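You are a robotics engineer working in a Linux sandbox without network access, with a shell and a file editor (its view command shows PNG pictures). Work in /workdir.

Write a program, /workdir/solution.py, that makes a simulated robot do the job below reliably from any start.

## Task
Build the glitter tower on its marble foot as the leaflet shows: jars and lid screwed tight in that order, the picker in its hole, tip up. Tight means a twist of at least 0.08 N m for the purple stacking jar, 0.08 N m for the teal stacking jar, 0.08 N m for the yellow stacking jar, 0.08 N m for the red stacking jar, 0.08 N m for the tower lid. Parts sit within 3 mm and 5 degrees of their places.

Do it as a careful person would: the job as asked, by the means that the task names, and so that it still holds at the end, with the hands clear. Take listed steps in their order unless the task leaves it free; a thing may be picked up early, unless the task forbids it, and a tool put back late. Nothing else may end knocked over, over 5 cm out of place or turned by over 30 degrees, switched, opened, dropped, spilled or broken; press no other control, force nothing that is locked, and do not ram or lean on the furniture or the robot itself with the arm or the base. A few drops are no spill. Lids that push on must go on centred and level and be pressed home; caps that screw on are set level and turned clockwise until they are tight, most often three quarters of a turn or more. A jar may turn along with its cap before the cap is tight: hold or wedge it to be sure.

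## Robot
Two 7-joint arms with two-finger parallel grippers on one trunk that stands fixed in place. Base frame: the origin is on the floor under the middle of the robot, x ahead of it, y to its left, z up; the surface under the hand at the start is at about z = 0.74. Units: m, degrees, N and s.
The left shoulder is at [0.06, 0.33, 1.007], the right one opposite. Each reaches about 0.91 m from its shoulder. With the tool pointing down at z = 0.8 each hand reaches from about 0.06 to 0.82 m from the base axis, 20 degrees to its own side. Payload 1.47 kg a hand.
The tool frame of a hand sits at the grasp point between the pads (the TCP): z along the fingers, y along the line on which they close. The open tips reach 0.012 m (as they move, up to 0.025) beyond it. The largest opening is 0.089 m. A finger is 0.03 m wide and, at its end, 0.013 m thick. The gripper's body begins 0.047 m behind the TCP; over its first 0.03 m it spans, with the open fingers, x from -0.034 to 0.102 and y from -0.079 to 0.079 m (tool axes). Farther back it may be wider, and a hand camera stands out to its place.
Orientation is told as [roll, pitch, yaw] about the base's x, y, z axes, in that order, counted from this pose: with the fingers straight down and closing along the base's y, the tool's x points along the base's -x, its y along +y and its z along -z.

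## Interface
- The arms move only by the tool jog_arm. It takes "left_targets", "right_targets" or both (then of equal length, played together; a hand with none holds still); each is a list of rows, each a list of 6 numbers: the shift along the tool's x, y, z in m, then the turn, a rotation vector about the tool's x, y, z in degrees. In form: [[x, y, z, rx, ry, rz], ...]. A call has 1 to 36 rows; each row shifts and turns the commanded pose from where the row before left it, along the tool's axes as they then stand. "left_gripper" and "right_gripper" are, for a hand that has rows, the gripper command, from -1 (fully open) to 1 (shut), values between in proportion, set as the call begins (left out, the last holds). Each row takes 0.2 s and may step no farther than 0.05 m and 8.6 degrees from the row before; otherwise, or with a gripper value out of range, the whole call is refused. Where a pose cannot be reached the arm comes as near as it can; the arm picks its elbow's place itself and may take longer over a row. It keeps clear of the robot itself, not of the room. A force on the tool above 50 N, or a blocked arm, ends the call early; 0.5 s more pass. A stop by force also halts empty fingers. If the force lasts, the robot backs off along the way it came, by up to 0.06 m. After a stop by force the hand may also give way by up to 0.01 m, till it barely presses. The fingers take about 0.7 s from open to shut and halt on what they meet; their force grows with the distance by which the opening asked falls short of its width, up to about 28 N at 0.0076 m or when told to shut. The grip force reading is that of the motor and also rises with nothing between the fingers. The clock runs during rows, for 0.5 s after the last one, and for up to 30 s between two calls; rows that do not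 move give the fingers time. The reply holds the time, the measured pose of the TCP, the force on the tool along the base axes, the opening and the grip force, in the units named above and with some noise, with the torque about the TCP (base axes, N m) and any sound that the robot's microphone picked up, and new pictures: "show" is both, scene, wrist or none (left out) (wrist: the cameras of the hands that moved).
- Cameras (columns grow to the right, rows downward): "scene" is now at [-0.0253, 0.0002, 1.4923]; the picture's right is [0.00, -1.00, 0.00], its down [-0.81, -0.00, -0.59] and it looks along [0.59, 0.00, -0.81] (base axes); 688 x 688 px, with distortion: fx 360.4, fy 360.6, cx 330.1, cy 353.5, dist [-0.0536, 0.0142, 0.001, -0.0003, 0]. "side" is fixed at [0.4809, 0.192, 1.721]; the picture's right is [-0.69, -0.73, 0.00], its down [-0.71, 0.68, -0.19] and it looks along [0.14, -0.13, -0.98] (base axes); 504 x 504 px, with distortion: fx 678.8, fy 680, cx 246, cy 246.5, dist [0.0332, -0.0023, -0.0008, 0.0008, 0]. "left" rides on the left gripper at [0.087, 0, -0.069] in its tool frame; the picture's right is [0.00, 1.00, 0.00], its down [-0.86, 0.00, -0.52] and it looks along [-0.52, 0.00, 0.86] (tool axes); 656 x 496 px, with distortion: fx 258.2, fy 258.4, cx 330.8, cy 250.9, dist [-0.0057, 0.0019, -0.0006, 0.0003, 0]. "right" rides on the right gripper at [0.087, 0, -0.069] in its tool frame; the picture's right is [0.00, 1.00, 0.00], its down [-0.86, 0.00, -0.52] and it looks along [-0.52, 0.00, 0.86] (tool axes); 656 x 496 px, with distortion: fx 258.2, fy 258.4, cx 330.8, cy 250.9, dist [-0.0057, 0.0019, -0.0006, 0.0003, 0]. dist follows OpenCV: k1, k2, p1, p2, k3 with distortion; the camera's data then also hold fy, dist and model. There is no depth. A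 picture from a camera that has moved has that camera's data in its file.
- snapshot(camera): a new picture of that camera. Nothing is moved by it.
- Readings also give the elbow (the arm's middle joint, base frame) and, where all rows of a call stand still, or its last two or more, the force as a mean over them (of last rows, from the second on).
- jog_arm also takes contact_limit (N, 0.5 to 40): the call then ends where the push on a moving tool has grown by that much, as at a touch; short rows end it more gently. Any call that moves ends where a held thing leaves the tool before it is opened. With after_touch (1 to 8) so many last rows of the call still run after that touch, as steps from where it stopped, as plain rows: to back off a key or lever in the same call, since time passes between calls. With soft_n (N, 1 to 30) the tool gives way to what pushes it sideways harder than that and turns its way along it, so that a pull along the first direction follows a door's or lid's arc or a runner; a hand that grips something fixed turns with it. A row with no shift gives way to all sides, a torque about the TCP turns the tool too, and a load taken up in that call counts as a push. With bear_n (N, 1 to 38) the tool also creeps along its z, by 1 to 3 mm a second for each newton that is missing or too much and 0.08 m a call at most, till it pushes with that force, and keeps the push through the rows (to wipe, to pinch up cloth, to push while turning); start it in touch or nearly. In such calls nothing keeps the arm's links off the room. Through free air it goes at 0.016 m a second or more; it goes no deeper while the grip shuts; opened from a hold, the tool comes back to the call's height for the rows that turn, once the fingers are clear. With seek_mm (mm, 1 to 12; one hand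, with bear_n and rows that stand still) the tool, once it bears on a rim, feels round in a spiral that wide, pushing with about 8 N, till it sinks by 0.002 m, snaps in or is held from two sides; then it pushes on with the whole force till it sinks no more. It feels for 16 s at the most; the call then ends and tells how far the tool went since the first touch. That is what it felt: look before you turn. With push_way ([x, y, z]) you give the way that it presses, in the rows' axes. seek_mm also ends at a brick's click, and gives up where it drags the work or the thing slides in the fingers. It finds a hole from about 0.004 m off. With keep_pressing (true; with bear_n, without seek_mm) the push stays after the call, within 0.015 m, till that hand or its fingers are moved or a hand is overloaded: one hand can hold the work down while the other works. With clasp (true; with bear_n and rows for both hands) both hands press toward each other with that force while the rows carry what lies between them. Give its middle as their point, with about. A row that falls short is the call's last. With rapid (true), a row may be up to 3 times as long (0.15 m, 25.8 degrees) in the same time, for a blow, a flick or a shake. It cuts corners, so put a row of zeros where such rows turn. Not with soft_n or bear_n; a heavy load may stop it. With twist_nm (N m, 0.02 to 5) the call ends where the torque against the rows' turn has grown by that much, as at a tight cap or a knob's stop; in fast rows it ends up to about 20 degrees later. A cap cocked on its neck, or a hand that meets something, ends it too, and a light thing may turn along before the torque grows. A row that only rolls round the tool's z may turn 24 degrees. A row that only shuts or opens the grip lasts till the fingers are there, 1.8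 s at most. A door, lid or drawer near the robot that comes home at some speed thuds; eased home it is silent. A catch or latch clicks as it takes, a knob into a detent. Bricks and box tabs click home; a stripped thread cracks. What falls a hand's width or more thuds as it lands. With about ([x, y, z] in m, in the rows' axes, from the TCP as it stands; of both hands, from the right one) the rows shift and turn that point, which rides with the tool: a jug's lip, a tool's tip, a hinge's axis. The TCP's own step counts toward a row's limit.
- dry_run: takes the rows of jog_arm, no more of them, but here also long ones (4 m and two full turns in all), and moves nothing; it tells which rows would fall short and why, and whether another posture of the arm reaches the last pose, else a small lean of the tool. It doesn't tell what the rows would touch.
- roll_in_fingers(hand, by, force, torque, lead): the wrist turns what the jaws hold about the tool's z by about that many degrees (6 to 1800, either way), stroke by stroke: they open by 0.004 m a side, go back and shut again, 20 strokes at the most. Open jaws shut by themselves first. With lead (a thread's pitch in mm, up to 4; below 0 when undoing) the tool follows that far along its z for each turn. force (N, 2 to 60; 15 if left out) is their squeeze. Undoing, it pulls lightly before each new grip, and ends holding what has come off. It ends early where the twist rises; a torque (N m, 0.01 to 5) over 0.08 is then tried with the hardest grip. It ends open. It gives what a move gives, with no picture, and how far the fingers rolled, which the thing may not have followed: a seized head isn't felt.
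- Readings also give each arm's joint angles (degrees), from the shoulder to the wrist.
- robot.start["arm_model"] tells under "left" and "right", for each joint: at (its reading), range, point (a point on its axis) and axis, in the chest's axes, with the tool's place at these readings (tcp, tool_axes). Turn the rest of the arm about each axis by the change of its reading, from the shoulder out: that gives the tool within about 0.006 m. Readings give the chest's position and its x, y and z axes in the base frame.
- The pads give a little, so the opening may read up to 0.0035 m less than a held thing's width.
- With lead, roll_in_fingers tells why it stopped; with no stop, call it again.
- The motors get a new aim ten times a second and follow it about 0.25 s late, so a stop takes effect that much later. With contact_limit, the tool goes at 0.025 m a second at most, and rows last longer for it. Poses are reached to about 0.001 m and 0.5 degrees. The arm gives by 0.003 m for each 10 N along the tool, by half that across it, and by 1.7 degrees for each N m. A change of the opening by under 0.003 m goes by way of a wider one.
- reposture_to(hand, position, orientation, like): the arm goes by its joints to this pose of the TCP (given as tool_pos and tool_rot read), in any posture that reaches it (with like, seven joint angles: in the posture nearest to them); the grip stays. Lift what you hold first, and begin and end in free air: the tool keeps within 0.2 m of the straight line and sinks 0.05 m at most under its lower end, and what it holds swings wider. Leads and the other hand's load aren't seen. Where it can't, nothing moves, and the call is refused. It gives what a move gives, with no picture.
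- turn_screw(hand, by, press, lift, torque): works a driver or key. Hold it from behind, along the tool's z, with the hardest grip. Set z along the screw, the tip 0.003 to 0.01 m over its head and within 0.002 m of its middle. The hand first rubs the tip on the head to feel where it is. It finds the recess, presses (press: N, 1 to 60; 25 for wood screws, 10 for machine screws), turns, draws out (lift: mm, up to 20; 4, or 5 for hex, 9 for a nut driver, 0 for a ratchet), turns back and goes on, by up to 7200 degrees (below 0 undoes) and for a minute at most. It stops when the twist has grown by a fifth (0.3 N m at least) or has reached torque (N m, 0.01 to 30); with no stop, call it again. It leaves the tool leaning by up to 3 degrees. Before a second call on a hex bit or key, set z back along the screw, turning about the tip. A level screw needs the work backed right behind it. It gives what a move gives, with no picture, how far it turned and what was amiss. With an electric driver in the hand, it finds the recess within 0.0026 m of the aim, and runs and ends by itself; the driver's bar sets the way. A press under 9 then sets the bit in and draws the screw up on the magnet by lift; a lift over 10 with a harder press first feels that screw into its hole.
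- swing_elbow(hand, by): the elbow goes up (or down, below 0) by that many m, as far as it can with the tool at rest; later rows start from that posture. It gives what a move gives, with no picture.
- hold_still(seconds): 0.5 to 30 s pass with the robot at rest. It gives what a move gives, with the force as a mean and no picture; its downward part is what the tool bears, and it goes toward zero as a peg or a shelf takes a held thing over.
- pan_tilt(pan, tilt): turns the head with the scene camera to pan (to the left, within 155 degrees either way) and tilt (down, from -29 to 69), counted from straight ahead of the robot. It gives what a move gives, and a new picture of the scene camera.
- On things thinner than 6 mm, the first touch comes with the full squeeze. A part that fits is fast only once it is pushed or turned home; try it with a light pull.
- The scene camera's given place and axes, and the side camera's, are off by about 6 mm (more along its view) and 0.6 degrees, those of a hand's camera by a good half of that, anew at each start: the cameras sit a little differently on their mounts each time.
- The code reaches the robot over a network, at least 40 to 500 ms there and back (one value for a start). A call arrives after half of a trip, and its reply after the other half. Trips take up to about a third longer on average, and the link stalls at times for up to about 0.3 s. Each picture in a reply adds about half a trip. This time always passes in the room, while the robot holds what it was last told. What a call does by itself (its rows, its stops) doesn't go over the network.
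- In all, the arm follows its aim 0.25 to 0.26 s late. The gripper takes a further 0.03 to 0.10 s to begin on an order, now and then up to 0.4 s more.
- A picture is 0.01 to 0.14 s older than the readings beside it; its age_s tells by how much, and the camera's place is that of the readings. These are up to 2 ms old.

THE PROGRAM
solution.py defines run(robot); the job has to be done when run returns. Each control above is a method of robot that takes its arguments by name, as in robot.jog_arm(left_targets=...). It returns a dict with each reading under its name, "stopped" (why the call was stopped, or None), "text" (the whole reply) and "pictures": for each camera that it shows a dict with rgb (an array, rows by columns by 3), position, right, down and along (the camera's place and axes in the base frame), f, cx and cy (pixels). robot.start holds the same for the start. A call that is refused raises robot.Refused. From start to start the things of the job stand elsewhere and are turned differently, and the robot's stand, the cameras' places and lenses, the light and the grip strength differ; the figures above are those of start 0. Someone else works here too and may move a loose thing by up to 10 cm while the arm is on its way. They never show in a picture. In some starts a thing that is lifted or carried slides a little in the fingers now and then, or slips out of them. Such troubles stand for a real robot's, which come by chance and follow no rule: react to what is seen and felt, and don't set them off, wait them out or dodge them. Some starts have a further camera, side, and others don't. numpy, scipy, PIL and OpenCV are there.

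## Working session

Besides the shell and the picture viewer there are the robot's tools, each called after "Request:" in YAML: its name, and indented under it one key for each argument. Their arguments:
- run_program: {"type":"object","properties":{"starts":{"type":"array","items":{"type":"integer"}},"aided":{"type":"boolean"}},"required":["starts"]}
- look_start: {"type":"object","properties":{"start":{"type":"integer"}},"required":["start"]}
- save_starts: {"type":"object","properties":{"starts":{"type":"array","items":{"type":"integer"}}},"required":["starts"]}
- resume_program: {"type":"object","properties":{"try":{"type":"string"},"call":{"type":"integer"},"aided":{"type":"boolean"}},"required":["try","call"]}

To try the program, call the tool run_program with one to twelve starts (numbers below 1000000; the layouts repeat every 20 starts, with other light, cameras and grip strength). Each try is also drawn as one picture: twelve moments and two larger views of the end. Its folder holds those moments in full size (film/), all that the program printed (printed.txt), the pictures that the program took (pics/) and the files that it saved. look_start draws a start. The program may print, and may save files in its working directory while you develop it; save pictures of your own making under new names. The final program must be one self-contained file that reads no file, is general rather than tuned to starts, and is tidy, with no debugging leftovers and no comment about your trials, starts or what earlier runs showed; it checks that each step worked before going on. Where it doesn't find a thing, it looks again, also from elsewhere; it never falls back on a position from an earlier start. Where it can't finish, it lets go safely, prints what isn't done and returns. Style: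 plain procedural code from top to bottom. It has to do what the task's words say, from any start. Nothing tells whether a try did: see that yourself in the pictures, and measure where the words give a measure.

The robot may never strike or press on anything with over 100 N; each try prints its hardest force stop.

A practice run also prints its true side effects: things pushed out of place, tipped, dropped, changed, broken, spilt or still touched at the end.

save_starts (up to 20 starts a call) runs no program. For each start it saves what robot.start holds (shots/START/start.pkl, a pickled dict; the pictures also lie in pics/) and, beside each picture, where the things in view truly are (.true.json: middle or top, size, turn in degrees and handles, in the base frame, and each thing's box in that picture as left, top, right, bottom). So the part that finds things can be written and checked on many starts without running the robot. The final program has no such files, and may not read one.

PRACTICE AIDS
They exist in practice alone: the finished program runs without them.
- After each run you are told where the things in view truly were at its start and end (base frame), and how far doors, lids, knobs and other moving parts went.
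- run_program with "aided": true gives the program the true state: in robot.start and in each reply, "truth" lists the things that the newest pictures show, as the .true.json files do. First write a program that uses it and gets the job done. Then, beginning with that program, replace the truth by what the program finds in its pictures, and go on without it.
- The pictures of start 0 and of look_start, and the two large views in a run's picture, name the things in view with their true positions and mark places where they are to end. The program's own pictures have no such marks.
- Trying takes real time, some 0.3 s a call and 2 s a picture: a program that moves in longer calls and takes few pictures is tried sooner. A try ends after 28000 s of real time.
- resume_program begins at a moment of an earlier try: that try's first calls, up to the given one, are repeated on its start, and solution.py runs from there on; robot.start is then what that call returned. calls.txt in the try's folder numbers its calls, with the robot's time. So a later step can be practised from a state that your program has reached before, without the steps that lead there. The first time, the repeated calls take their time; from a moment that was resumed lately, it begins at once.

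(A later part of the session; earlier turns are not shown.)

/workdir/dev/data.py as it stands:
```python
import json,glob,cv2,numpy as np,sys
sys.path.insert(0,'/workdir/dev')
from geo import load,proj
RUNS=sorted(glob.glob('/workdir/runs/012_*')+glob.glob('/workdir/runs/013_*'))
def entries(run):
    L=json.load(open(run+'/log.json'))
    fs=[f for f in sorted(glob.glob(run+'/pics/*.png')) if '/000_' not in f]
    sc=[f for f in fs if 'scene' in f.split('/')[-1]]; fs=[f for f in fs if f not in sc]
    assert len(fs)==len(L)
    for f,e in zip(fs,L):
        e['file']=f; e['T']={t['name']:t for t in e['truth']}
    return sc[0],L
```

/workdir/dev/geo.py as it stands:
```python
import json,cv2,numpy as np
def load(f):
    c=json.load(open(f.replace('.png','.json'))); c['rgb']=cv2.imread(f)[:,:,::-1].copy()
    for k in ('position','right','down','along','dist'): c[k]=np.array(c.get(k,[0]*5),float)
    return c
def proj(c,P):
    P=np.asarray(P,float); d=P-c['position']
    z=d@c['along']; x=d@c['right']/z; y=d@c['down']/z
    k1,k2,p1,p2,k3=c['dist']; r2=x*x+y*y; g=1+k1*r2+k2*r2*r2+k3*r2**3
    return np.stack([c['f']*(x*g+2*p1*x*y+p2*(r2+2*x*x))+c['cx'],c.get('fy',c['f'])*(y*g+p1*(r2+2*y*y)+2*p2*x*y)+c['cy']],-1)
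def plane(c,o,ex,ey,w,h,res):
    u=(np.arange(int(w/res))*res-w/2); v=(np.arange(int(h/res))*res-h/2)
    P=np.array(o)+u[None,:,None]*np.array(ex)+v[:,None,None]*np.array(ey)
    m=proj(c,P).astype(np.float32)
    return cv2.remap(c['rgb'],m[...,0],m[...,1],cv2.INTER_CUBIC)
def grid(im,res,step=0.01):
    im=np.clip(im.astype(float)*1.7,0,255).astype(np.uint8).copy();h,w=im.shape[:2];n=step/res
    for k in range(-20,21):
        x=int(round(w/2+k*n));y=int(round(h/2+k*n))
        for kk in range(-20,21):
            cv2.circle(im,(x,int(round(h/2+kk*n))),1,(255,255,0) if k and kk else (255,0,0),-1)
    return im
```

```bash
cd /workdir && sed -n 420,1000p dev/main.py
```

```text
def bearing(hand, xy):
    return np.degrees(np.arctan2(xy[1] - SHOULDER[hand][1], xy[0] - SHOULDER[hand][0]))


def wrist_roll(hand, pose):
    """The last joint's angle at a pose; it is zero with the hand's camera turned away from the shoulder."""
    return wrap(SIDE[hand] * (pose[5] - bearing(hand, pose)) - 175)


def stretch(hand, pose):
    """Distance from shoulder to wrist at a pose; the straight arm spans 0.649 m."""
    local = (SHOULDER[hand] - pose[:3]) @ tool_axes(pose) + [0, 0, 0.247]
    return np.hypot(np.hypot(local[0], local[1]) - 0.076, local[2])


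def within_reach(hand, pose):
    pose = np.array(pose, float)
    while stretch(hand, pose) > 0.641:
        pose[:2] -= 0.002 * unit(np.radians(bearing(hand, pose)))
    return pose


def aim(hand):
    """The commanded pose. The arm comes to rest up to a millimetre from it, so it is reckoned rather than read."""
    return aims[hand][0].copy() if hand in aims else tool(hand)


def miss(hand, goal):
    """How far the tool is from a pose, a degree counting as a millimetre."""
    error = np.array(goal, float) - tool(hand)
    return max(np.linalg.norm(error[:3]), np.linalg.norm(wrap(error[3:])) / 1000)


def jog(hand, rows, opening=None, **options):
    """Play rows, in as many calls as they need; gives why they were stopped, or None."""
    if opening is not None:
        options[hand + "_gripper"] = 1 - 2 * opening / FULL_OPENING
    for first in range(0, len(rows), 36):
        state.update(robot.jog_arm(**{hand + "_targets": rows[first:first + 36]}, **options))
        if state["stopped"]:
            break
    if "bear_n" in options:
        aims.pop(hand, None)
    return state["stopped"]


def yaw_change(hand, goal):
    """The turn to a pose's yaw, the way round that the last joint allows."""
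    start = aim(hand)
    joint = state[hand + "_joint angles"][6] - SIDE[hand] * (bearing(hand, goal) - bearing(hand, start))
    return min(wrap(goal[5] - start[5]) + np.array([-360, 0, 360]), key=lambda turn: abs(joint + SIDE[hand] * turn))


def move(hand, goal, step=0.03, **options):
    """Go straight to a pose, easing in and out; gives why it was stopped, or None."""
    start = aim(hand)
    change = np.array(goal, float) - start
    change[3:] = wrap(change[3:])
    if abs(change[5]) > 20 or gap(start, goal) > 0.05:
        change[5] = yaw_change(hand, goal)
    count = int(max(np.linalg.norm(change[:3]) / step, np.linalg.norm(change[3:]) / 5.2)) + 1
    share = np.linspace(0, 1, count + 1)
    if "contact_limit" not in options:
        share = share * share * (3 - 2 * share)
    poses = start + share[:, None] * change
    rows = [[*map(float, (b[:3] - a[:3]) @ tool_axes(a)), *map(float, Rotation.from_matrix(tool_axes(a).T @ tool_axes(b)).as_rotvec(degrees=True))]
            for a, b in zip(poses, poses[1:])]
    stopped = jog(hand, rows, **options)
    reached, doubt = poses[-1], aims.pop(hand, (None, np.ones(6)))[1]
    if stopped:
        reached = start + change * ((tool(hand) - start)[:3] @ change[:3]) / max(change[:3] @ change[:3], 1e-9)
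    if miss(hand, reached) < 0.003:
        # Each reading in free air improves the reckoning; doubt counts in a reading's own variance.
        error = tool(hand) - reached
        error[3:] = wrap(error[3:])
        doubt = doubt + 0.01 + np.repeat([doubt[3] * np.sum(change[:3] ** 2) / 0.13 ** 2, 0], 3)
        gain = doubt / (doubt + 1) * (not stopped and np.linalg.norm(state[hand + "_contact_force"]) < 2)
        aims[hand] = (reached + gain * error, doubt * (1 - gain))
    return stopped


def roll(hand, degrees):
    """Turn the tool about its own axis; clockwise, seen from behind, is above zero."""
    count, (pose, doubt) = int(abs(degrees) / 20) + 1, aims.pop(hand, (tool(hand), np.ones(6)))
    if not jog(hand, [[0, 0, 0, 0, 0, float(degrees) / count]] * count):
        axes = tool_axes(pose) @ Rotation.from_euler("z", degrees, degrees=True).as_matrix()
        aims[hand] = (np.r_[pose[:3], Rotation.from_matrix(axes * [-1, 1, -1]).as_euler("xyz", degrees=True)], doubt)


def reposture(hand, pose, like=None):
    """Go to a pose by the joints, into the given posture or that with the elbow up."""
    like = like or [-SIDE[hand] * bearing(hand, pose), 15, 0, 110, 0, 65, wrist_roll(hand, pose)]
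    state.update(robot.reposture_to(hand=hand, position=[float(v) for v in pose[:3]],
                                    orientation=[float(v) for v in wrap(np.array(pose[3:], float))], like=[float(v) for v in like]))
    aims.pop(hand, None)


def safe_height():
    return max(0.85, tower_top(len(built)) + 0.055)


def rise(hand):
    """Go up till the hand and its load clear all the parts."""
    pose = aim(hand)
    if pose[2] < 0.81 and stretch(hand, at_height(pose, safe_height())) > 0.641 and move(hand, at_height(pose, 0.815)):
        return state["stopped"]
    return move(hand, within_reach(hand, at_height(pose, safe_height()))) if pose[2] < safe_height() - 0.005 else None


def parked(hand):
    return gap(tool(hand), PARK[hand]) < 0.02


def park(hand):
    if not parked(hand):
        rise(hand)
        if tool(hand)[2] < 1.0:
            move(hand, within_reach(hand, at_height(tool(hand), 1.0)))
        reposture(hand, np.array(PARK[hand], float))


def travel(hand, goal, opening=None):
    """Go to a pose over the top of all the parts, with the other arm out of the way; gives why it was stopped, or None."""
    park("right" if hand == "left" else "left")
    goal = within_reach(hand, goal)
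    over = within_reach(hand, at_height(goal, max(goal[2], safe_height())))
    if parked(hand):
        reposture(hand, within_reach(hand, at_height(over, 1.02)))
    elif miss(hand, goal) < 0.02:
        return move(hand, goal, opening=opening)
    if rise(hand):
        return state["stopped"]
    # The last joint turns quickly by itself, so it does most of a long turn beforehand.
    turn = yaw_change(hand, over) - (bearing(hand, over) - bearing(hand, aim(hand)))
    if abs(turn) > 45 and np.abs(aim(hand)[3:5]).max() < 2:
        roll(hand, -turn)
    if move(hand, over, opening=opening):
        return state["stopped"]
    joints = state[hand + "_joint angles"]
    if miss(hand, over) > 0.008 or abs(joints[2]) > 70:
        reposture(hand, over)
    return move(hand, goal) if miss(hand, goal) > 0.003 else None


def grip(hand, opening):
    jog(hand, STILL * 3, opening)
    return state[hand + "_grip_width"]


def holding(hand, diameter):
    return -0.0045 < state[hand + "_grip_width"] - diameter < 0.002 and state[hand + "_gripper_force"] > 5


def lower(hand, z, force):
    """Go down slowly till the hand touches or is at this height; gives whether it touched."""
    return bool(move(hand, at_height(aim(hand), z), 0.0012, contact_limit=force))


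def release(hand, opening):
    """Take the push off the load, then open."""
    jog(hand, STILL * 4, bear_n=1)
    grip(hand, opening)


# ---------------------------------------------------------------- finding the parts
def survey():
    for hand in ("right", "left"):
        park(hand)
    views = [make_view("scene", robot.pan_tilt(pan=6, tilt=48)["pictures"]["scene"])]
    observe(views[0])
    for hand in ("right", "left"):
        jars = [parts[name] for name in STACK[:-1] if name in parts] or [np.array([0.55, 0.05])]
        spot = min(jars, key=lambda place: abs(gap(place, SHOULDER[hand]) - 0.56))
        for turn in (60, 140, 220, 300):
            travel(hand, [*spot[:2], 0.89, 0, 0, bearing(hand, spot) + SIDE[hand] * turn], FULL_OPENING)
            views.append(look(hand))
    calibrate(views)
    maps.clear()
    for view in views:
        observe(view)
    for name in ["foot", "picker"] + STACK:
        if name not in parts:
            search(name)


def search(name):
    """Look for a part from one place after another."""
    spots = [("left", 0.55, 0.1, 60), ("left", 0.6, 0.0, 180), ("left", 0.62, 0.25, 300), ("left", 0.68, 0.2, 90),
             ("left", 0.5, 0.3, 180), ("right", 0.5, -0.1, -60), ("right", 0.55, -0.1, -200)]
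    for hand, x, y, turn in spots:
        travel(hand, [x, y, 1.0, 0, 0, bearing(hand, (x, y)) + turn], FULL_OPENING)
        if name in observe(look(hand)):
            return
    for hand in ("right", "left"):
        park(hand)
    if name not in observe(look("scene")):
        raise Stuck(f"the {name} part was not found")


# ---------------------------------------------------------------- taking and moving parts
def finger_drop(pitch):
    """How far below the TCP the lowest corner of a nearly shut finger is."""
    return 0.024 * np.cos(np.radians(pitch)) + 0.015 * np.sin(np.radians(pitch))


def best_pose(hand, xy, tips_z, pitches, opening, ignore, levels=None):
    """The hand's pose over xy, with its fingertips at tips_z, that best keeps clear and at ease; and its clearance."""
    shape, best = gripper_points(opening), (-np.inf, None, -1.0)
    for pitch in pitches:
        for roll in range(-160, 161, 10):
            pose = np.array([*xy[:2], tips_z + finger_drop(pitch), 0, pitch, bearing(hand, xy) + SIDE[hand] * (roll + 175)])
            reach = stretch(hand, at_height(pose, pose[2] + 0.045))
            if reach > 0.638:
                continue
            room = clearance(pose, shape, ignore, levels)
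            merit = min(room, 0.02) - 0.0002 * pitch - 0.00002 * abs(roll) - 0.0003 * max(abs(roll) - 130, 0) - 0.2 * max(reach - 0.615, 0)
            if merit > best[0]:
                best = (merit, pose, room)
    return best[1:]


def grasp_pose(hand, name, pitches, levels=None):
    above_bottom = {"black": FOOT_TOP - SOCKET_FLOOR + 0.002, "lid": 0.003}.get(name, 0.005)
    return best_pose(hand, parts[name], TABLE + above_bottom, pitches, JAR_OPENING, name, levels)


def take(hand, name, pose):
    """Pick a jar or the lid off the table. Gives where its bottom's middle is in the tool's frame, or None."""
    if travel(hand, at_height(pose, pose[2] + 0.045), JAR_OPENING):
        return None
    if name not in observe(look(hand)):
        search(name)
        return None
    if gap(parts[name], pose) > 0.012 or clearance(np.r_[parts[name][:2], pose[2:]], gripper_points(JAR_OPENING), name) < 0.001:
        return None
    pose = np.r_[parts[name][:2], pose[2:]]
    move(hand, at_height(pose, pose[2] + 0.035))
    fit = fit_round(look(hand), name, pose, TABLE)
    if not fit or gap(fit[0], pose) > 0.002 or move(hand, np.r_[fit[0][:2], pose[2:]], 0.004, contact_limit=6):
        return None
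    grip(hand, 0)
    gripped = fit_round(look(hand), name, pose, TABLE, 0.55) if holding(hand, 2 * RADIUS) else None
    if not gripped:
        grip(hand, JAR_OPENING)
        return None
    del parts[name]
    pose = tool(hand)
    return (lift(gripped[0][:2], TABLE) - pose[:3]) @ tool_axes(pose) * [1, 0, 1]


def free_spot(hand, near):
    """A bare place on the table where the left hand can take a part straight from above."""
    bare = cv2.distanceTransform(maps["table"], cv2.DIST_L2, 5) * MAP_STEP
    for name, place in parts.items():
        bare = np.minimum(bare, part_distance(name, place, MAP))
    bare = np.minimum(bare, np.linalg.norm(MAP - on_foot(SOCKET_X), axis=-1) - 0.065)
    reach = {side: np.linalg.norm(MAP - SHOULDER[side][:2], axis=-1) for side in SIDE}
    merit = np.minimum(bare, 0.07) - 0.03 * np.linalg.norm(MAP - near[:2], axis=-1)
    merit[(reach["left"] > 0.68) | (reach["left"] < 0.45) | (reach[hand] > 0.72)] = -1
    return MAP[np.unravel_index(merit.argmax(), merit.shape)]


def put_down(hand, name, held):
    """Stand the held part on a free place of the table."""
    if holding(hand, 2 * RADIUS):
        pitch, spot = round(aim(hand)[4]), free_spot(hand, tool(hand))
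        depth = -(tool_axes(aim(hand)) @ held)[2]
        goal, _ = best_pose(hand, spot, TABLE + depth - finger_drop(pitch), [pitch], JAR_OPENING, name)
        if not travel(hand, at_height(goal, goal[2] + 0.015)) and lower(hand, goal[2] - 0.004, 3):
            parts[name] = np.r_[spot, 0]
    grip(hand, JAR_OPENING)
    rise(hand)


def bring_near(name):
    """Move a part that the left hand can't take from above to a free place where it can."""
    for hand in ("left", "right"):
        pose, room = grasp_pose(hand, name, range(0, 46, 5))
        if room > 0.003:
            held = take(hand, name, pose)
            if held is not None:
                put_down(hand, name, held)
            return
    raise Stuck(f"the {name} part can't be reached")


def foot_excess():
    """By how much the foot is too far off for the left arm to work on it from above."""
    return max(gap(on_foot(SOCKET_X), SHOULDER["left"]) - 0.68, gap(on_foot(HOLE_X), SHOULDER["left"]) - 0.70)


def bring_foot_near():
    """Hook the shut fingers into the socket and draw the foot closer, if the arm can't work on it from above."""
    for _ in range(6):
        socket, excess = on_foot(SOCKET_X), foot_excess()
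        if excess <= 0:
            return
        pose, room = best_pose("left", socket, FOOT_TOP - 0.006, range(20, 41, 5), 0, "tower")
        if pose is None:
            break
        pose[5] = bearing("left", socket) + 180
        travel("left", at_height(pose, pose[2] + 0.025), 0)
        if "foot" not in observe(look("left")):
            search("foot")
        if gap(on_foot(SOCKET_X), socket) > 0.003:
            continue
        move("left", at_height(pose, pose[2] + 0.01))
        if lower("left", pose[2], 5):
            continue
        pull = unit(np.radians(pose[5])) * (excess + 0.032)
        move("left", np.r_[pose[:2] + pull, pose[2:]], 0.004, contact_limit=25)
        move("left", np.r_[tool("left")[:2] - 0.004 * unit(np.radians(pose[5])), pose[2:]])
        rise("left")
        if "foot" not in observe(look("left")):
            search("foot")
    raise Stuck("the foot is out of reach")


# ---------------------------------------------------------------- building
def turning_range(axis, z):
    """The yaws at which a clockwise stroke over the tower begins and ends."""
    shape = gripper_points(JAR_OPENING)
    yaws = bearing("left", axis) + 175 + np.arange(135, -136, -15)
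    rooms = np.array([clearance(np.array([*axis[:2], z, 0, 0, yaw]), shape, "tower") for yaw in yaws])
    free = np.r_[False, rooms >= min(0.004, np.median(rooms)), False]
    first, last = max(np.flatnonzero(free[1:] != free[:-1]).reshape(-1, 2), key=np.ptp)
    return yaws[first], yaws[last - 1]


def find_axis(view):
    """Correct the foot's place by the socket or the top of the tower; gives whether that was seen."""
    if not built:
        place = find_foot(view)
        if place is not None:
            parts["foot"] = place
        return place is not None
    base = seat(len(built) - 1)
    fit = fit_round(view, built[-1], on_foot(SOCKET_X), base, 0.55)
    place = fit[0] if fit else find_round(view, built[-1], base)
    if place is not None:
        parts["foot"][:2] += place[:2] - on_foot(SOCKET_X)
    return place is not None


def offset_in_hand(view, name, held):
    """Where the held part's bottom is now, as it may have slid down in the fingers; None if it doesn't hang straight."""
    pose = tool("left")
    axes = tool_axes(pose)
    for slide in np.arange(0, 0.013, 0.003):
        bottom = pose[:3] + axes @ (held + [0, 0, slide])
        fit = fit_round(view, name, bottom, bottom[2], 0.55)
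        if not fit:
            continue
        seen = (lift(fit[0][:2], bottom[2]) - pose[:3]) @ axes
        if slide == 0 and abs(seen[0] - held[0]) < 0.002:
            return seen
        ray = seen - [0, 0, height(name)] - (camera_frame(view)[0] - pose[:3]) @ axes
        return seen + ray * (held[0] - seen[0]) / ray[0]
    return None


def feel_in(pose, diameter, step, deep, deepest, force):
    """Lower the load from a pose, then from a little to each side, till the tool touches below the height deep."""
    for probe in PROBES:
        above = pose + np.r_[tool_axes(pose)[:, :2] @ probe * step, 0, 0, 0]
        if miss("left", above) > 0.001:
            move("left", above, 0.012)
        touched = lower("left", deepest, force)
        if not holding("left", diameter):
            return False
        if touched and tool("left")[2] < deep:
            return True
        move("left", at_height(above, pose[2]), 0.012)
        if not touched:
            return False
    return False


def set_on(name, held):
    """Carry the held part over and lower it into the socket or onto the top jar's neck.

    Gives how far its bottom is below the TCP, or None if it did not go in.
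    """
    level = len(built)
    for _ in range(5):
        axis = on_foot(SOCKET_X)
        if not built and foot_excess() > 0:
            return None
        yaw = turning_range(axis, seat(level) + held[2])[0] if built else bearing("left", axis) + 180
        if travel("left", [*axis, tower_top(level) + held[2] + 0.05, 0, 0, yaw]) or not holding("left", 2 * RADIUS):
            return None
        view = look("left")
        offset = offset_in_hand(view, name, held)
        if offset is None or not find_axis(view):
            return None
        if gap(on_foot(SOCKET_X), axis) > 0.008:
            continue
        drop, rim = offset[2], tower_top(level) + offset[2]
        pose = np.array([*on_foot(SOCKET_X), rim + 0.005, 0, 0, yaw])
        pose[:2] -= (tool_axes(pose) @ offset)[:2]
        move("left", pose, 0.012)
        if built:
            return drop if feel_in(pose, 2 * RADIUS, 0.0015, rim - 0.0006, rim - 0.008, 3) else None
        place = fit_foot(look("left"), parts["foot"])
        if place is not None and gap(place, parts["foot"]) < 0.003:
            return drop if feel_in(pose, 2 * RADIUS, 0.002, seat(0) + drop + 0.003, seat(0) + drop - 0.005, 6) else None
    return None


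def twist(degrees, step, push):
    """Turn the held part while pressing it down, which keeps the tower from turning along. Gives whether it came tight."""
    count = int(abs(degrees) / step) + 1
    stopped = jog("left", STILL * 2 + [[0, 0, 0, 0, 0, float(degrees) / count]] * count, bear_n=push, twist_nm=TIGHT)
    return "torque" in (stopped or "")


def screw_down(name, drop):
    """Turn the part on the neck clockwise till it is tight. Gives False, with the part free again, if the thread didn't take."""
    axis, start = on_foot(SOCKET_X), tool("left")
    first, last = turning_range(axis, start[2])
    tight = twist(first - last, 15, 6)
    if not holding("left", 2 * RADIUS):
        return False
    if start[2] - tool("left")[2] < 0.0012:
        twist(-yaw_change("left", start) - 15, 15, 3)
        return False
    for _ in range(6):
        if tight and tool("left")[2] - drop < seat(len(built)) + 0.002 and twist(25, 2.5, 20):
            return True
        release("left", JAR_OPENING)
        roll("left", -yaw_change("left", [*axis, 0, 0, 0, first]))
        move("left", [*axis, aim("left")[2], 0, 0, first])
        grip("left", 0)
        if not holding("left", 2 * RADIUS):
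            break
        tight = twist(first - last, 15, 20)
    grip("left", JAR_OPENING)
    raise Stuck(f"the {name} part did not get tight")


def check_top():
    """Make sure that the last part stands where it belongs."""
    for turn in (None, 120, 240, 60):
        axis = on_foot(SOCKET_X)
        yaw = aim("left")[5] if turn is None else bearing("left", axis) + turn
        travel("left", [*axis, tower_top(len(built)) + 0.07, 0, 0, yaw])
        if find_axis(look("left")):
            return
    raise Stuck(f"the {built[-1]} part is not on the tower")


def make_takeable(name, level):
    """See that the left hand will be able to take a part from above when the tower has so many levels."""
    for _ in range(8):
        if name not in parts:
            search(name)
        pose, room = grasp_pose("left", name, [0], level)
        if room > 0.003:
            return pose
        bring_near(name)
    raise Stuck(f"the {name} part could not be brought within reach")


def add_level(name):
    for _ in range(12):
        if not built:
            bring_foot_near()
        held = take("left", name, make_takeable(name, len(built)))
        if held is None:
            continue
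        drop = set_on(name, held)
        if drop is not None and (not built or screw_down(name, drop)):
            release("left", JAR_OPENING)
            built.append(name)
            check_top()
            return
        put_down("left", name, held)
        if not built:
            search("foot")
    raise Stuck(f"the {name} part could not be set on")


# ---------------------------------------------------------------- the picker
def take_picker():
    """Pick the picker up with the right hand, across its shaft and with the camera toward its butt. Gives whether it holds it."""
    if "picker" not in parts:
        search("picker")
    place = parts["picker"]
    pose = np.array([*(place[:2] + 0.04 * unit(place[2])), max(place[3] + 0.017, TABLE + 0.0255), 0, 0, np.degrees(place[2])])
    if stretch("right", at_height(pose, pose[2] + 0.04)) > 0.641 or clearance(pose, gripper_points(PICKER_OPENING), "picker") < 0.002:
        raise Stuck("the picker can't be reached")
    travel("right", at_height(pose, pose[2] + 0.04), PICKER_OPENING)
    if "picker" not in observe(look("right")):
        del parts["picker"]
        return False
    if np.abs((parts["picker"] - place)[[0, 1, 3]]).max() > 0.0015 or move("right", pose, 0.004, contact_limit=5):
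        return False
    grip("right", 0)
    if not holding("right", 2 * PICKER_RADIUS):
        grip("right", PICKER_OPENING)
        return False
    del parts["picker"]
    return True


def hand_over(reach):
    """Pass the picker, which lies so far ahead of the right TCP, to the left hand, butt forward along the fingers.

    Gives whether the left hand holds it.
    """
    offer = np.array([0.5, -0.02, 1.0, 0, -45, 90])
    if rise("right") or move("right", np.r_[offer[:3], aim("right")[3:]]):
        return False
    reposture("right", offer, [34, 5, -12, 125, 55, 51, 76])
    if not holding("right", 2 * PICKER_RADIUS):
        return False
    pose = tool("right")
    tipward, ahead = -tool_axes(pose)[:, 0], tool_axes(pose)[:, 2]
    meet = np.array([*(pose[:3] + reach * ahead + 0.046 * tipward), 45, 0, 180])
    grip("left", 0.04)
    reposture("left", meet + np.r_[0.07 * tipward, 0, 0, 0], [40, 5, -10, 120, 55, 48, -5])
    move("left", meet, 0.004, contact_limit=5)
    grip("left", 0)
    grip("right", 0.04)
    move("right", aim("right") - np.r_[0.06 * ahead, 0, 0, 0])
    park("right")
    return holding("left", 2 * PICKER_RADIUS)


def insert_picker():
    """Lower the picker into its hole, with the hand's thin side toward the tower. Gives whether it went in."""
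    drop = 0.086
    pose = np.array([*on_foot(HOLE_X), FOOT_TOP + drop + 0.006, 0, 0, np.degrees(parts["foot"][2]) + 180])
    pose[5] += np.clip(wrist_roll("left", pose), -150, 150) - wrist_roll("left", pose)
    if (move("left", [*aim("left")[:2], 1.03, 0, 0, 180]) or travel("left", at_height(pose, 1.03))
            or move("left", at_height(pose, pose[2] + 0.025))):
        return False
    hole = find_hole(look("left"))
    if hole is not None:
        pose[:2] = hole
    move("left", pose, 0.012)
    if not feel_in(pose, 2 * PICKER_RADIUS, 0.002, FOOT_TOP + drop - 0.006, FOOT_TOP + drop - 0.03, 4):
        return False
    release("left", PICKER_OPENING)
    move("left", at_height(aim("left"), 0.93))
    look("left")
    return True


def stand_picker():
    for _ in range(10):
        lying = parts["picker"][3] if "picker" in parts else TABLE
        if not take_picker():
            continue
        if hand_over(tool("right")[2] - lying) and insert_picker():
            return
        if holding("left", 2 * PICKER_RADIUS):
            break
    raise Stuck("the picker is not in its hole")


# ---------------------------------------------------------------- the job
def build():
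    if not built:
        bring_foot_near()
    for level, name in list(enumerate(STACK))[len(built):]:
        make_takeable(name, level)
    for name in STACK[len(built):]:
        add_level(name)
    stand_picker()
    park("left")


def run(given_robot):
    global robot
    robot = given_robot
    for store in (state, parts, built, aims, mounts, table_rgb, maps):
        store.clear()
    state.update(robot.start)
    try:
```

```bash
cd /workdir && tail -8 dev/main.py; cat dev/debug.py; cat dev/tr.sh; cat dev/resume.sh; cat dev/t14.py; ls runs | tail -20
```

```text
    for store in (state, parts, built, aims, mounts, table_rgb, maps):
        store.clear()
    state.update(robot.start)
    try:
        survey()
        build()
    except Stuck as reason:
        print("Not done:", reason)


# ================= debug hooks (development only)
import pickle, functools, time as _time
_last = {}
_STORES = ('parts', 'built', 'aims', 'mounts', 'table_rgb', 'maps')
def _fmt(v):
    if isinstance(v, np.ndarray): return '[' + ' '.join('%.4f' % x if abs(x) < 2 else '%.0f' % x for x in v.ravel()[:8]) + ']'
    if isinstance(v, (tuple, list)): return '(' + ','.join(_fmt(x) for x in v[:6]) + ')'
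    if isinstance(v, dict): return '{..}'
    if isinstance(v, float): return '%.4f' % v
    return str(v)[:70]
_log = open('trace.txt', 'w')
_depth = [0]
def _say(*a):
    _log.write('%6.1f #%d ' % (state.get('time_s', 0), _calls[0]) + '  ' * _depth[0] + ' '.join(map(str, a)) + '\n'); _log.flush()
def _trace(f):
    @functools.wraps(f)
    def g(*a, **k):
        if f.__name__ in ('add_level', 'stand_picker', 'bring_foot_near'):
            pickle.dump({n: globals()[n] for n in _STORES}, open('state_%d.pkl' % _calls[0], 'wb'))
        _say('>', f.__name__, *map(_fmt, a), *('%s=%s' % (n, _fmt(v)) for n, v in k.items())); _depth[0] += 1
        try: r = f(*a, **k)
        finally: _depth[0] -= 1
        _say('<', f.__name__, _fmt(r)); return r
    return g
def _result(f):
    @functools.wraps(f)
    def g(*a, **k):
        r = f(*a, **k)
        if not _quiet[0]: _say('=', f.__name__, *map(_fmt, a), '->', _fmt(r))
        return r
    return g
_quiet = [0]
def _mute(f):
    @functools.wraps(f)
    def g(*a, **k):
        _quiet[0] += 1
        try: r = f(*a, **k)
        finally: _quiet[0] -= 1
        if f.__name__ == 'observe': _say('= observe', ' '.join('%s%s' % (n, _fmt(parts[n]) if n in parts else '') for n in sorted(r)))
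        if f.__name__ == 'calibrate': _say('= mounts', {c: (m[:3] * 1000).round(1).tolist() + np.degrees(m[3:]).round(2).tolist() for c, m in mounts.items()})
        return r
    return g
_calls = [0]
class _Spy:
    def __init__(s, r): s._r = r; s.start = r.start; s.Refused = r.Refused
    def __getattr__(s, n):
        def f(**k):
            try: r = getattr(s._r, n)(**k)
            except s.Refused as e:
                _say('REFUSED', n, e); raise
            _calls[0] += 1
            h = k.get('hand') or ('left' if 'left_targets' in k else 'right' if 'right_targets' in k else None)
            o = {a: (round(b, 2) if isinstance(b, float) else b) for a, b in k.items() if 'targets' not in a and a not in ('hand', 'position', 'orientation', 'like')}
            t = ''
            if h:
                t = '%s n%d %s r%s F%s T%s w%s g%s q%s' % (h[0], len(k.get(h + '_targets', [])), r[h + '_tool_pos'], r[h + '_tool_rot'], r[h + '_contact_force'], r[h + '_torque'], r[h + '_grip_width'], r[h + '_gripper_force'], [round(x) for x in r[h + '_joint angles']])
                t = t.replace(', ', ',')
            x = [l[:200] for l in r['text'].split('\n') if l and not l.startswith(('time_s', 'left_', 'right_', 'chest', 'head pan', 'left joints', 'right joints', 'truth', 'taken', 'stopped: None'))] if h else []
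            _say(n[:4], t, o or '', *(['!!'] + x if x else []))
            if 'truth' in r and n == 'snapshot':
                T = r['truth']; T = T['things'] if isinstance(T, dict) else T
                for x in T:
                    v = (x['centre'], x.get('tilt'), x.get('yaw'))
                    if _last.get(x['name']) != v and 'leaflet' not in x['name'] and 'switch' not in x['name']:
                        _last[x['name']] = v; _say('   TRUE', x['name'], *v)
            return r
        return f
for _n in ('survey search take bring_near bring_foot_near set_on screw_down add_level stand_picker park take_picker hand_over insert_picker put_down feel_in let_go check_tower unscrew set_upright').split():
    if _n in globals(): globals()[_n] = _trace(globals()[_n])
for _n in 'fit_round fit_foot find_axis grasp_pose free_spot picker_at offset_in_hand find_hole'.split():
    if _n in globals(): globals()[_n] = _result(globals()[_n])
for _n in 'observe calibrate'.split(): globals()[_n] = _mute(globals()[_n])
_run = run
def run(r):
    t = _time.time(); c = _time.process_time()
    try: _run(_Spy(r))
    finally:
        print('cpu', round(_time.time() - t), round(_time.process_time() - c), 'built', len(built))
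        if 'room' in maps: cv2.imwrite('room.png', cv2.resize(np.dstack([np.clip(128 + maps['room'] * 1500, 0, 255), maps['table'] * 200, (maps['room'] < 0) * 255]).astype(np.uint8)[::-1, ::-1], None, fx=2, fy=2))
#!/bin/sh
# tr.sh run pattern lines [width]
grep -v "park" /workdir/runs/$1*/trace.txt | awk -v p="$2" '$0~p{f=1} f' | head -${3:-60} | sed 's/  */ /g; s/0\.0000/0/g; s/_gripper//; s/contact_limit/cl/; s/: the force on the tool changed.*//' | cut -c1-${4:-330}
#!/bin/sh
# resume.sh RUN CALL : build a solution that goes on from the saved state
cd /workdir; d=$(ls -d runs/$1* | head -1)
cat > /tmp/res.py <<F

def survey():
    saved = pickle.load(open('/workdir/$d/state_$2.pkl', 'rb'))
    for n, v in saved.items():
        (globals()[n].extend if isinstance(v, list) else globals()[n].update)(v)
    _calls[0] = $2
F
cat $3 /dev/null >> /tmp/res.py
sh dev/build.sh /tmp/res.py
from data import *
import main as m,pickle
from mont import mont
R='/workdir/runs/018_start2/'
S=pickle.load(open(sorted(glob.glob(R+'state_*.pkl'))[0],'rb')); m.mounts.update(S['mounts']); m.table_rgb.update(S['table_rgb'])
ims=[];lab=[]
for f,xy,base in [('204',[.708,.1478],.74),('206',[.708,.1478],.74),('209',[.708,.1478],.74),('216',[.6035,-.0137],.9655-.0276)]:
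    p=load(R+'pics/'+f+'_left.png'); v=m.make_view('left',p); v0=dict(v); xy=np.array(xy)
    rgb=cv2.imread(R+'pics/'+f+'_left.png').astype(np.float32)
    H,W=rgb.shape[:2]; U,V=np.meshgrid(np.arange(W,dtype=np.float32),np.arange(H,dtype=np.float32))
    px=lambda P:np.stack([m.sample(v,U,P[None])[0],m.sample(v,V,P[None])[0]],-1)
    c=px(m.lift(xy[None],base+.007))[0].astype(int); r=70; k=4
    im=cv2.resize(np.clip(rgb[c[1]-r:c[1]+r,c[0]-r:c[0]+r]*1.5,0,255).astype(np.uint8),None,fx=k,fy=k,interpolation=cv2.INTER_CUBIC)
    for z,col in ((base+.014,(0,255,0)),(base,(255,0,0))):
        for q in px(m.lift(xy+m.CIRCLE*.02,z)): cv2.circle(im,tuple(((q-c+r+.5)*k).astype(int).tolist()),1,col,-1)
    ims.append(im); lab.append(f); print(f,m.fit_round(v,'lid',xy,base,0.3))
cv2.imwrite('/workdir/v/a.png',mont(ims,2,(560,560),lab))
013_start21
013_start22
013_start23
013_start26
013_start27
013_start29
013_start30
013_start31
013_start33
013_start35
014_start0
015_start4
016_start4
017_start1
018_start1
018_start2
019_start1
019_start2
019_start3
019_start6
```

```bash
cd /workdir && sh dev/tr.sh 019_start3 "> add_level black" 70 220
```

```text
 89.9 #44 > add_level black
 89.9 #44 > bring_foot_near
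 89.9 #44 < bring_foot_near None
 89.9 #44 = grasp_pose left black (0) 0 -> ([0.7300 0.2150 0.7750 0 0 165],0.0326)
 89.9 #44 > take left black [0.7300 0.2150 0.7750 0 0 165]
 89.9 #45 jog_ l n3 [0.7313,0.2154,0.8509] r[-0.2,0.2,165.5] F[-0.4,0.4,0.6] T[-0.02,0.0,0.01] w0.0584 g0.0 q[20,51,-18,62,15,68,-11] {'left': -0.3}
 92.0 #46 jog_ l n2 [0.7307,0.2152,0.82] r[-0.1,0.2,165.5] F[0.3,-0.5,0.0] T[0.01,0.03,0.02] w0.0584 g0.1 q[20,53,-17,64,15,65,-12] 
 93.1 #47 snap {'camera': 'left'}
 93.1 #47 TRUE black stacking jar [0.731, 0.215, 0.756] 0 -114.0
 93.1 #47 = observe black[0.7310 0.2146 0] lid[0.7012 0.1240 0] purple[0.7432 0.3341 -0]
 93.1 #48 jog_ l n1 [0.7315,0.2153,0.8098] r[-0.1,0.1,165.5] F[0.2,0.7,0.2] T[-0.01,0.03,-0.02] w0.0584 g0.0 q[20,54,-17,64,15,64,-12] 
 96.0 #49 snap {'camera': 'left'}
 96.0 #49 = fit_round {..} black [0.7310 0.2146 0.7750 0 0 165] 0.7400 -> None
 96.0 #49 < take None
 96.0 #49 > bring_foot_near
 96.0 #49 < bring_foot_near None
 96.0 #49 = grasp_pose left black (0) 0 -> ([0.7310 0.2146 0.7750 0 0 165],0.0320)
 96.0 #49 > take left black [0.7310 0.2146 0.7750 0 0 165]
 96.0 #50 jog_ l n1 [0.7312,0.2149,0.8207] r[-0.1,0.0,165.5] F[0.7,0.0,0.7] T[-0.05,0.04,0.01] w0.0584 g0.1 q[20,53,-17,64,15,65,-12] {'left': -0.3}
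 97.6 #51 snap {'camera': 'left'}
 97.6 #51 = observe black[0.7308 0.2145 0] lid[0.7009 0.1241 0] purple[0.7430 0.3339 -0]
 97.6 #52 jog_ l n1 [0.7307,0.2138,0.81] r[0.0,0.0,165.5] F[0.6,0.0,0.0] T[0.0,-0.02,-0.01] w0.0584 g0.1 q[20,54,-17,64,15,64,-12] 
 100.4 #53 snap {'camera': 'left'}
 100.4 #53 = fit_round {..} black [0.7308 0.2145 0.7750 0 0 165] 0.7400 -> None
 100.4 #53 < take None
 100.4 #53 > bring_foot_near
 100.4 #53 < bring_foot_near None
 100.4 #53 = grasp_pose left black (0) 0 -> ([0.7308 0.2145 0.7750 0 0 165],0.0319)
 100.4 #53 > take left black [0.7308 0.2145 0.7750 0 0 165]
 100.4 #54 jog_ l n1 [0.7311,0.2144,0.8194] r[0.0,-0.1,165.5] F[-0.6,-0.4,-1.0] T[-0.03,0.01,0.0] w0.0584 g0.1 q[20,53,-17,64,15,65,-12] {'left': -0.3}
 101.9 #55 snap {'camera': 'left'}
 101.9 #55 = observe black[0.7312 0.2146 0] lid[0.7014 0.1244 -0] purple[0.7434 0.3338 -0]
 101.9 #56 jog_ l n1 [0.7305,0.2138,0.8098] r[0.0,-0.1,165.5] F[1.3,-0.1,-0.2] T[-0.01,0.03,-0.02] w0.0584 g0.2 q[20,54,-17,64,15,64,-12] 
 104.7 #57 snap {'camera': 'left'}
 104.7 #57 = fit_round {..} black [0.7312 0.2146 0.7750 0 0 165] 0.7400 -> ([0.7307 0.2146 -0],0.0003)
 104.7 #58 jog_ l n9 [0.7303,0.215,0.775] r[0.0,0.0,165.5] F[0.3,-0.3,1.1] T[0.0,-0.02,-0.01] w0.0584 g0.1 q[19,56,-16,65,15,60,-12] {'cl': 6}
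 107.7 #59 jog_ l n3 [0.73,0.215,0.7753] r[0.0,-0.1,165.0] F[-0.1,0.0,-0.4] T[0.02,0.01,0.0] w0.0393 g20.4 q[19,56,-16,66,15,60,-12] {'left': 1.0}
 109.4 #60 snap {'camera': 'left'}
 109.4 #60 = fit_round {..} black [0.7312 0.2146 0.7750 0 0 165] 0.7400 0.5500 -> None
 109.4 #61 jog_ l n3 [0.7301,0.215,0.7753] r[0.0,-0.1,165.0] F[0.0,-0.5,-0.9] T[-0.04,0.01,0.01] w0.0583 g0.1 q[19,56,-16,66,15,60,-12] {'left': -0.3}
 111.6 #61 < take None
 111.6 #61 > bring_foot_near
 111.6 #61 < bring_foot_near None
 111.6 #61 = grasp_pose left black (0) 0 -> ([0.7312 0.2146 0.7750 0 0 165],0.0318)
 111.6 #61 > take left black [0.7312 0.2146 0.7750 0 0 165]
 111.6 #62 jog_ l n3 [0.7294,0.2144,0.8504] r[0.0,0.0,165.1] F[-0.8,0.7,0.0] T[0.0,-0.02,0.01] w0.0583 g0.1 q[19,51,-16,63,14,68,-11] 
 113.1 #63 jog_ l n1 [0.7303,0.2143,0.85] r[0.0,0.0,165.1] F[1.2,0.2,0.5] T[0.03,0.04,0.01] w0.0583 g0.0 q[19,51,-16,62,14,69,-11] {'left': -0.3}
 114.0 #64 jog_ l n2 [0.7299,0.2146,0.8195] r[0.0,-0.1,165.0] F[0.2,-1.0,-0.8] T[0.01,0.0,0.01] w0.0583 g0.0 q[20,53,-18,64,16,65,-12] 
 115.3 #65 snap {'camera': 'left'}
 115.3 #65 = observe black[0.7309 0.2146 0] lid[0.7011 0.1243 0] purple[0.7431 0.3340 -0]
 115.3 #66 jog_ l n1 [0.7308,0.2145,0.8095] r[0.0,-0.1,165.0] F[-0.6,1.5,-0.3] T[-0.01,-0.02,0.02] w0.0583 g0.0 q[20,54,-18,64,16,64,-13] 
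 118.2 #67 snap {'camera': 'left'}
 118.2 #67 = fit_round {..} black [0.7309 0.2146 0.7750 0 0 165] 0.7400 -> ([0.7309 0.2145 -0],0.0003)
 118.2 #68 jog_ l n9 [0.7317,0.215,0.7748] r[0.0,-0.1,165.1] F[0.6,0.1,0.5] T[0.02,0.01,-0.06] w0.0583 g0.1 q[20,57,-17,64,16,61,-13] {'cl': 6}
 121.2 #69 jog_ l n3 [0.7317,0.215,0.7745] r[0.0,-0.1,165.1] F[0.5,-0.2,-0.2] T[-0.02,-0.01,-0.01] w0.0394 g20.6 q[20,57,-17,64,16,61,-13] {'left': 1.0}
 122.7 #70 snap {'camera': 'left'}
 122.7 #70 TRUE black stacking jar [0.731, 0.215, 0.756] 0 -115.0
 122.7 #70 = fit_round {..} black [0.7309 0.2146 0.7750 0 0 165] 0.7400 0.5500 -> None
 122.7 #71 jog_ l n3 [0.7317,0.215,0.7745] r[0.0,-0.1,165.0] F[0.8,0.4,-0.2] T[-0.01,-0.01,-0.03] w0.0586 g0.1 q[20,57,-17,65,16,61,-13] {'left': -0.3}
 124.7 #71 < take None
 124.7 #71 > bring_foot_near
 124.7 #71 < bring_foot_near None
 124.7 #71 = grasp_pose left black (0) 0 -> ([0.7309 0.2146 0.7750 0 0 165],0.0319)
 124.7 #71 > take left black [0.7309 0.2146 0.7750 0 0 165]
 124.7 #72 jog_ l n3 [0.7311,0.2158,0.85] r[0.0,0.0,165.1] F[-0.1,-0.6,-0.2] T[0.03,0.02,0.0] w0.0586 g0.1 q[20,51,-18,62,15,69,-12] 
 126.1 #73 jog_ l n1 [0.7304,0.2147,0.85] r[0.0,-0.1,165.0] F[-0.5,-0.5,0.2] T[0.01,0.0,0.07] w0.0586 g0.1 q[20,51,-18,62,15,69,-12] {'left': -0.3}
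 127.1 #74 jog_ l n2 [0.7315,0.2143,0.8203] r[0.0,-0.1,165.0] F[0.2,0.0,-0.3] T[0.0,-0.04,0.05] w0.0586 g0.0 q[20,53,-17,63,15,66,-12] 
 128.2 #75 snap {'camera': 'left'}
 128.2 #75 = observe black[0.7308 0.2150 0] lid[0.7008 0.1239 0] purple[0.7428 0.3339 -0]
 128.2 #76 jog_ l n1 [0.7306,0.2145,0.8102] r[0.0,-0.1,165.0] F[0.1,0.0,0.6] T[0.0,-0.01,0.02] w0.0586 g0.0 q[20,54,-17,64,15,64,-12] 
```

```bash
cd /workdir && ls runs/019_start3/pics | head -50 | tr '\n' ' '; echo; ls runs/019_start1/pics | tr '\n' ' ' | cut -c1-700; echo; ls runs/019_start6/pics | tr '\n' ' ' | cut -c1-700; sh dev/tr.sh 019_start1 "> set_on black" 22 200; cat dev/data.py; cat dev/mont.py
```

```text
000_left.json 000_left.png 000_right.json 000_right.png 000_scene.json 000_scene.png 000_side.json 000_side.png 004_scene.json 004_scene.png 008_right.json 008_right.png 011_right.json 011_right.png 015_right.json 015_right.png 019_right.json 019_right.png 025_left.json 025_left.png 029_left.json 029_left.png 032_left.json 032_left.png 036_left.json 036_left.png 042_left.json 042_left.png 044_left.json 044_left.png 048_left.json 048_left.png 059_left.json 059_left.png 062_left.json 062_left.png 064_left.json 064_left.png 066_left.json 066_left.png 069_left.json 069_left.png 071_left.json 071_left.png 075_left.json 075_left.png 081_left.json 081_left.png 083_left.json 083_left.png 
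000_left.json 000_left.png 000_right.json 000_right.png 000_scene.json 000_scene.png 000_side.json 000_side.png 005_scene.json 005_scene.png 009_right.json 009_right.png 012_right.json 012_right.png 016_right.json 016_right.png 019_right.json 019_right.png 026_left.json 026_left.png 029_left.json 029_left.png 033_left.json 033_left.png 036_left.json 036_left.png 041_left.json 041_left.png 044_left.json 044_left.png 047_left.json 047_left.png 058_left.json 058_left.png 061_left.json 061_left.png 064_left.json 064_left.png 076_left.json 076_left.png 078_left.json 078_left.png 082_left.json 082_left.png 086_left.json 086_left.png 096_left.json 096_left.png 101_left.json 101_left.png 103_left.js

000_left.json 000_left.png 000_right.json 000_right.png 000_scene.json 000_scene.png 000_side.json 000_side.png 005_scene.json 005_scene.png 009_right.json 009_right.png 013_right.json 013_right.png 016_right.json 016_right.png 020_right.json 020_right.png 026_left.json 026_left.png 030_left.json 030_left.png 034_left.json 034_left.png 037_left.json 037_left.png 042_left.json 042_left.png 045_left.json 045_left.png 049_left.json 049_left.png 061_left.json 061_left.png 063_left.json 063_left.png 067_left.json 067_left.png 078_left.json 078_left.png 081_left.json 081_left.png 084_left.json 084_left.png 096_left.json 096_left.png 101_left.json 101_left.png 104_left.json 104_left.png 108_left.js
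 112.1 #67 > set_on black [0.0004 -0 0.0347]
 112.1 #68 jog_ l n3 [0.6282,0.1076,0.8507] r[0.0,-0.1,153.5] F[0.0,0.6,-0.2] T[0.03,0.03,-0.02] w0.0396 g28.1 q[30,34,-11,90,7,57,-10] 
 113.5 #69 jog_ l n6 [0.6529,0.2836,0.8503] r[0.1,-0.1,175.7] F[-0.2,-0.1,-0.2] T[0.02,0.0,-0.03] w0.0396 g26.9 q[20,32,-19,94,12,56,-8] 
 115.3 #70 jog_ l n1 [0.6527,0.2839,0.8469] r[0.1,-0.1,175.6] F[-0.1,-0.3,0.1] T[0.01,-0.03,-0.01] w0.0396 g27.8 q[20,32,-19,95,12,55,-8] 
 116.1 #71 snap {'camera': 'left'}
 116.1 #71 TRUE black stacking jar [0.652, 0.284, 0.828] 0 -108.0
 116.1 #71 = fit_round {..} black [0.6530 0.2838 0.8122] 0.8122 0.5500 -> None
 116.1 #71 = fit_round {..} black [0.6530 0.2838 0.8092] 0.8092 0.5500 -> None
 116.1 #71 = fit_round {..} black [0.6530 0.2838 0.8062] 0.8062 0.5500 -> None
 116.1 #71 = fit_round {..} black [0.6530 0.2838 0.8032] 0.8032 0.5500 -> None
 116.1 #71 = fit_round {..} black [0.6530 0.2838 0.8002] 0.8002 0.5500 -> None
 116.1 #71 = offset_in_hand {..} black [0.0004 -0 0.0347] -> None
 116.1 #71 < set_on None
 116.1 #71 > put_down left black [0.0004 -0 0.0347]
 116.1 #71 = free_spot left [0.6527 0.2839 0.8469 0.1000 -0.1000 176] -> [0.4950 0.0950]
 116.1 #72 jog_ l n9 [0.4954,0.0949,0.8496] r[0.0,0.1,176.8] F[-0.4,-0.7,-0.1] T[0.01,0.02,-0.01] w0.0396 g27.7 q[42,14,-14,121,5,46,22] 
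 118.9 #73 jog_ l n3 [0.4959,0.0951,0.7889] r[0.1,0.1,176.8] F[0.3,0.1,-1.0] T[0.0,-0.02,0.0] w0.0396 g27.8 q[43,21,-15,123,9,37,19] 
 120.2 #74 jog_ l n16 [0.4955,0.0949,0.775] r[0.1,0.1,176.8] F[0.6,-0.7,0.4] T[-0.03,0.01,-0.02] w0.0396 g27.2 q[42,23,-14,123,10,35,18] {'cl': 3} !! stopped in row 14 (left hand)
 123.6 #75 jog_ l n3 [0.4955,0.0949,0.775] r[0.1,0.1,176.8] F[-0.6,-0.3,-0.1] T[0.01,-0.02,-0.03] w0.0585 g0.0 q[42,23,-14,123,10,35,18] {'left': -0.3}
 125.0 #76 jog_ l n3 [0.4948,0.0952,0.8494] r[0.1,0.1,176.8] F[-0.8,-0.6,-0.7] T[0.0,0.0,0.02] w0.0579 g0.1 q[44,14,-16,121,5,46,21] 
 126.2 #76 < put_down None
 126.2 #76 > search foot
import json,glob,cv2,numpy as np,sys
sys.path.insert(0,'/workdir/dev')
from geo import load,proj
RUNS=sorted(glob.glob('/workdir/runs/012_*')+glob.glob('/workdir/runs/013_*'))
def entries(run):
    L=json.load(open(run+'/log.json'))
    fs=[f for f in sorted(glob.glob(run+'/pics/*.png')) if '/000_' not in f]
    sc=[f for f in fs if 'scene' in f.split('/')[-1]]; fs=[f for f in fs if f not in sc]
    assert len(fs)==len(L)
    for f,e in zip(fs,L):
        e['file']=f; e['T']={t['name']:t for t in e['truth']}
    return sc[0],L
import sys,cv2,numpy as np
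def mont(ims,cols,size=None,labels=None):
    if size: ims=[cv2.resize(i,size,interpolation=cv2.INTER_AREA if size[0]<i.shape[1] else cv2.INTER_CUBIC) for i in ims]
    h=max(i.shape[0] for i in ims); w=max(i.shape[1] for i in ims)
    rows=(len(ims)+cols-1)//cols
    o=np.zeros((rows*h,cols*w,3),np.uint8)
    for k,i in enumerate(ims):
        r,c=divmod(k,cols); o[r*h:r*h+i.shape[0],c*w:c*w+i.shape[1]]=i
        if labels: cv2.putText(o,str(labels[k]),(c*w+3,r*h+14),0,0.5,(0,255,255),1)
    return o
if __name__=='__main__':
    out=sys.argv[1]; cols=int(sys.argv[2]); sc=float(sys.argv[3]); fs=sys.argv[4:]
    ims=[cv2.imread(f) for f in fs]
    ims=[cv2.resize(i,None,fx=sc,fy=sc,interpolation=cv2.INTER_AREA if sc<1 else cv2.INTER_CUBIC) for i in ims]
    cv2.imwrite(out,mont(ims,cols,labels=[f[-28:] for f in fs]))
```

```bash
cd /workdir && sed -n 40,64p runs/019_start3/calls.txt | cut -c1-160; ls runs/019_start3/ ; cat runs/019_start3/pics/048_left.json | head -c 900; ls runs/019_start3/pics | wc -l
```

```text
40 82.0 s jog_arm
41 83.2 s jog_arm
42 87.0 s jog_arm
43 88.5 s jog_arm
44 89.9 s jog_arm
45 92.0 s jog_arm
46 93.1 s jog_arm
47 93.3 s snapshot
48 96.0 s jog_arm
49 96.2 s snapshot
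50 97.6 s jog_arm
51 97.8 s snapshot
52 100.4 s jog_arm
53 100.7 s snapshot
54 101.9 s jog_arm
55 102.1 s snapshot
56 104.7 s jog_arm
57 105.0 s snapshot
58 107.7 s jog_arm
59 109.4 s jog_arm
60 109.7 s snapshot
61 111.6 s jog_arm
62 113.1 s jog_arm
63 114.0 s jog_arm
64 115.3 s jog_arm
calls.txt
film
film.png
pics
printed.txt
room.png
solution.py
state_105.pkl
state_113.pkl
state_123.pkl
state_29.pkl
state_44.pkl
state_49.pkl
state_53.pkl
state_61.pkl
state_71.pkl
state_77.pkl
state_81.pkl
state_89.pkl
state_99.pkl
trace.txt
{"position": [0.8171, 0.0464, 0.8655], "right": [-0.4215, -0.9068, 0.0012], "down": [-0.8712, 0.4053, 0.2772], "along": [-0.2519, 0.1158, -0.9608], "f": 258.2, "cx": 330.8, "cy": 250.9, "fy": 258.4, "dist": [-0.0057, 0.0019, -0.0006, 0.0003, 0], "model": "radial", "age_s": 0.03}94
```

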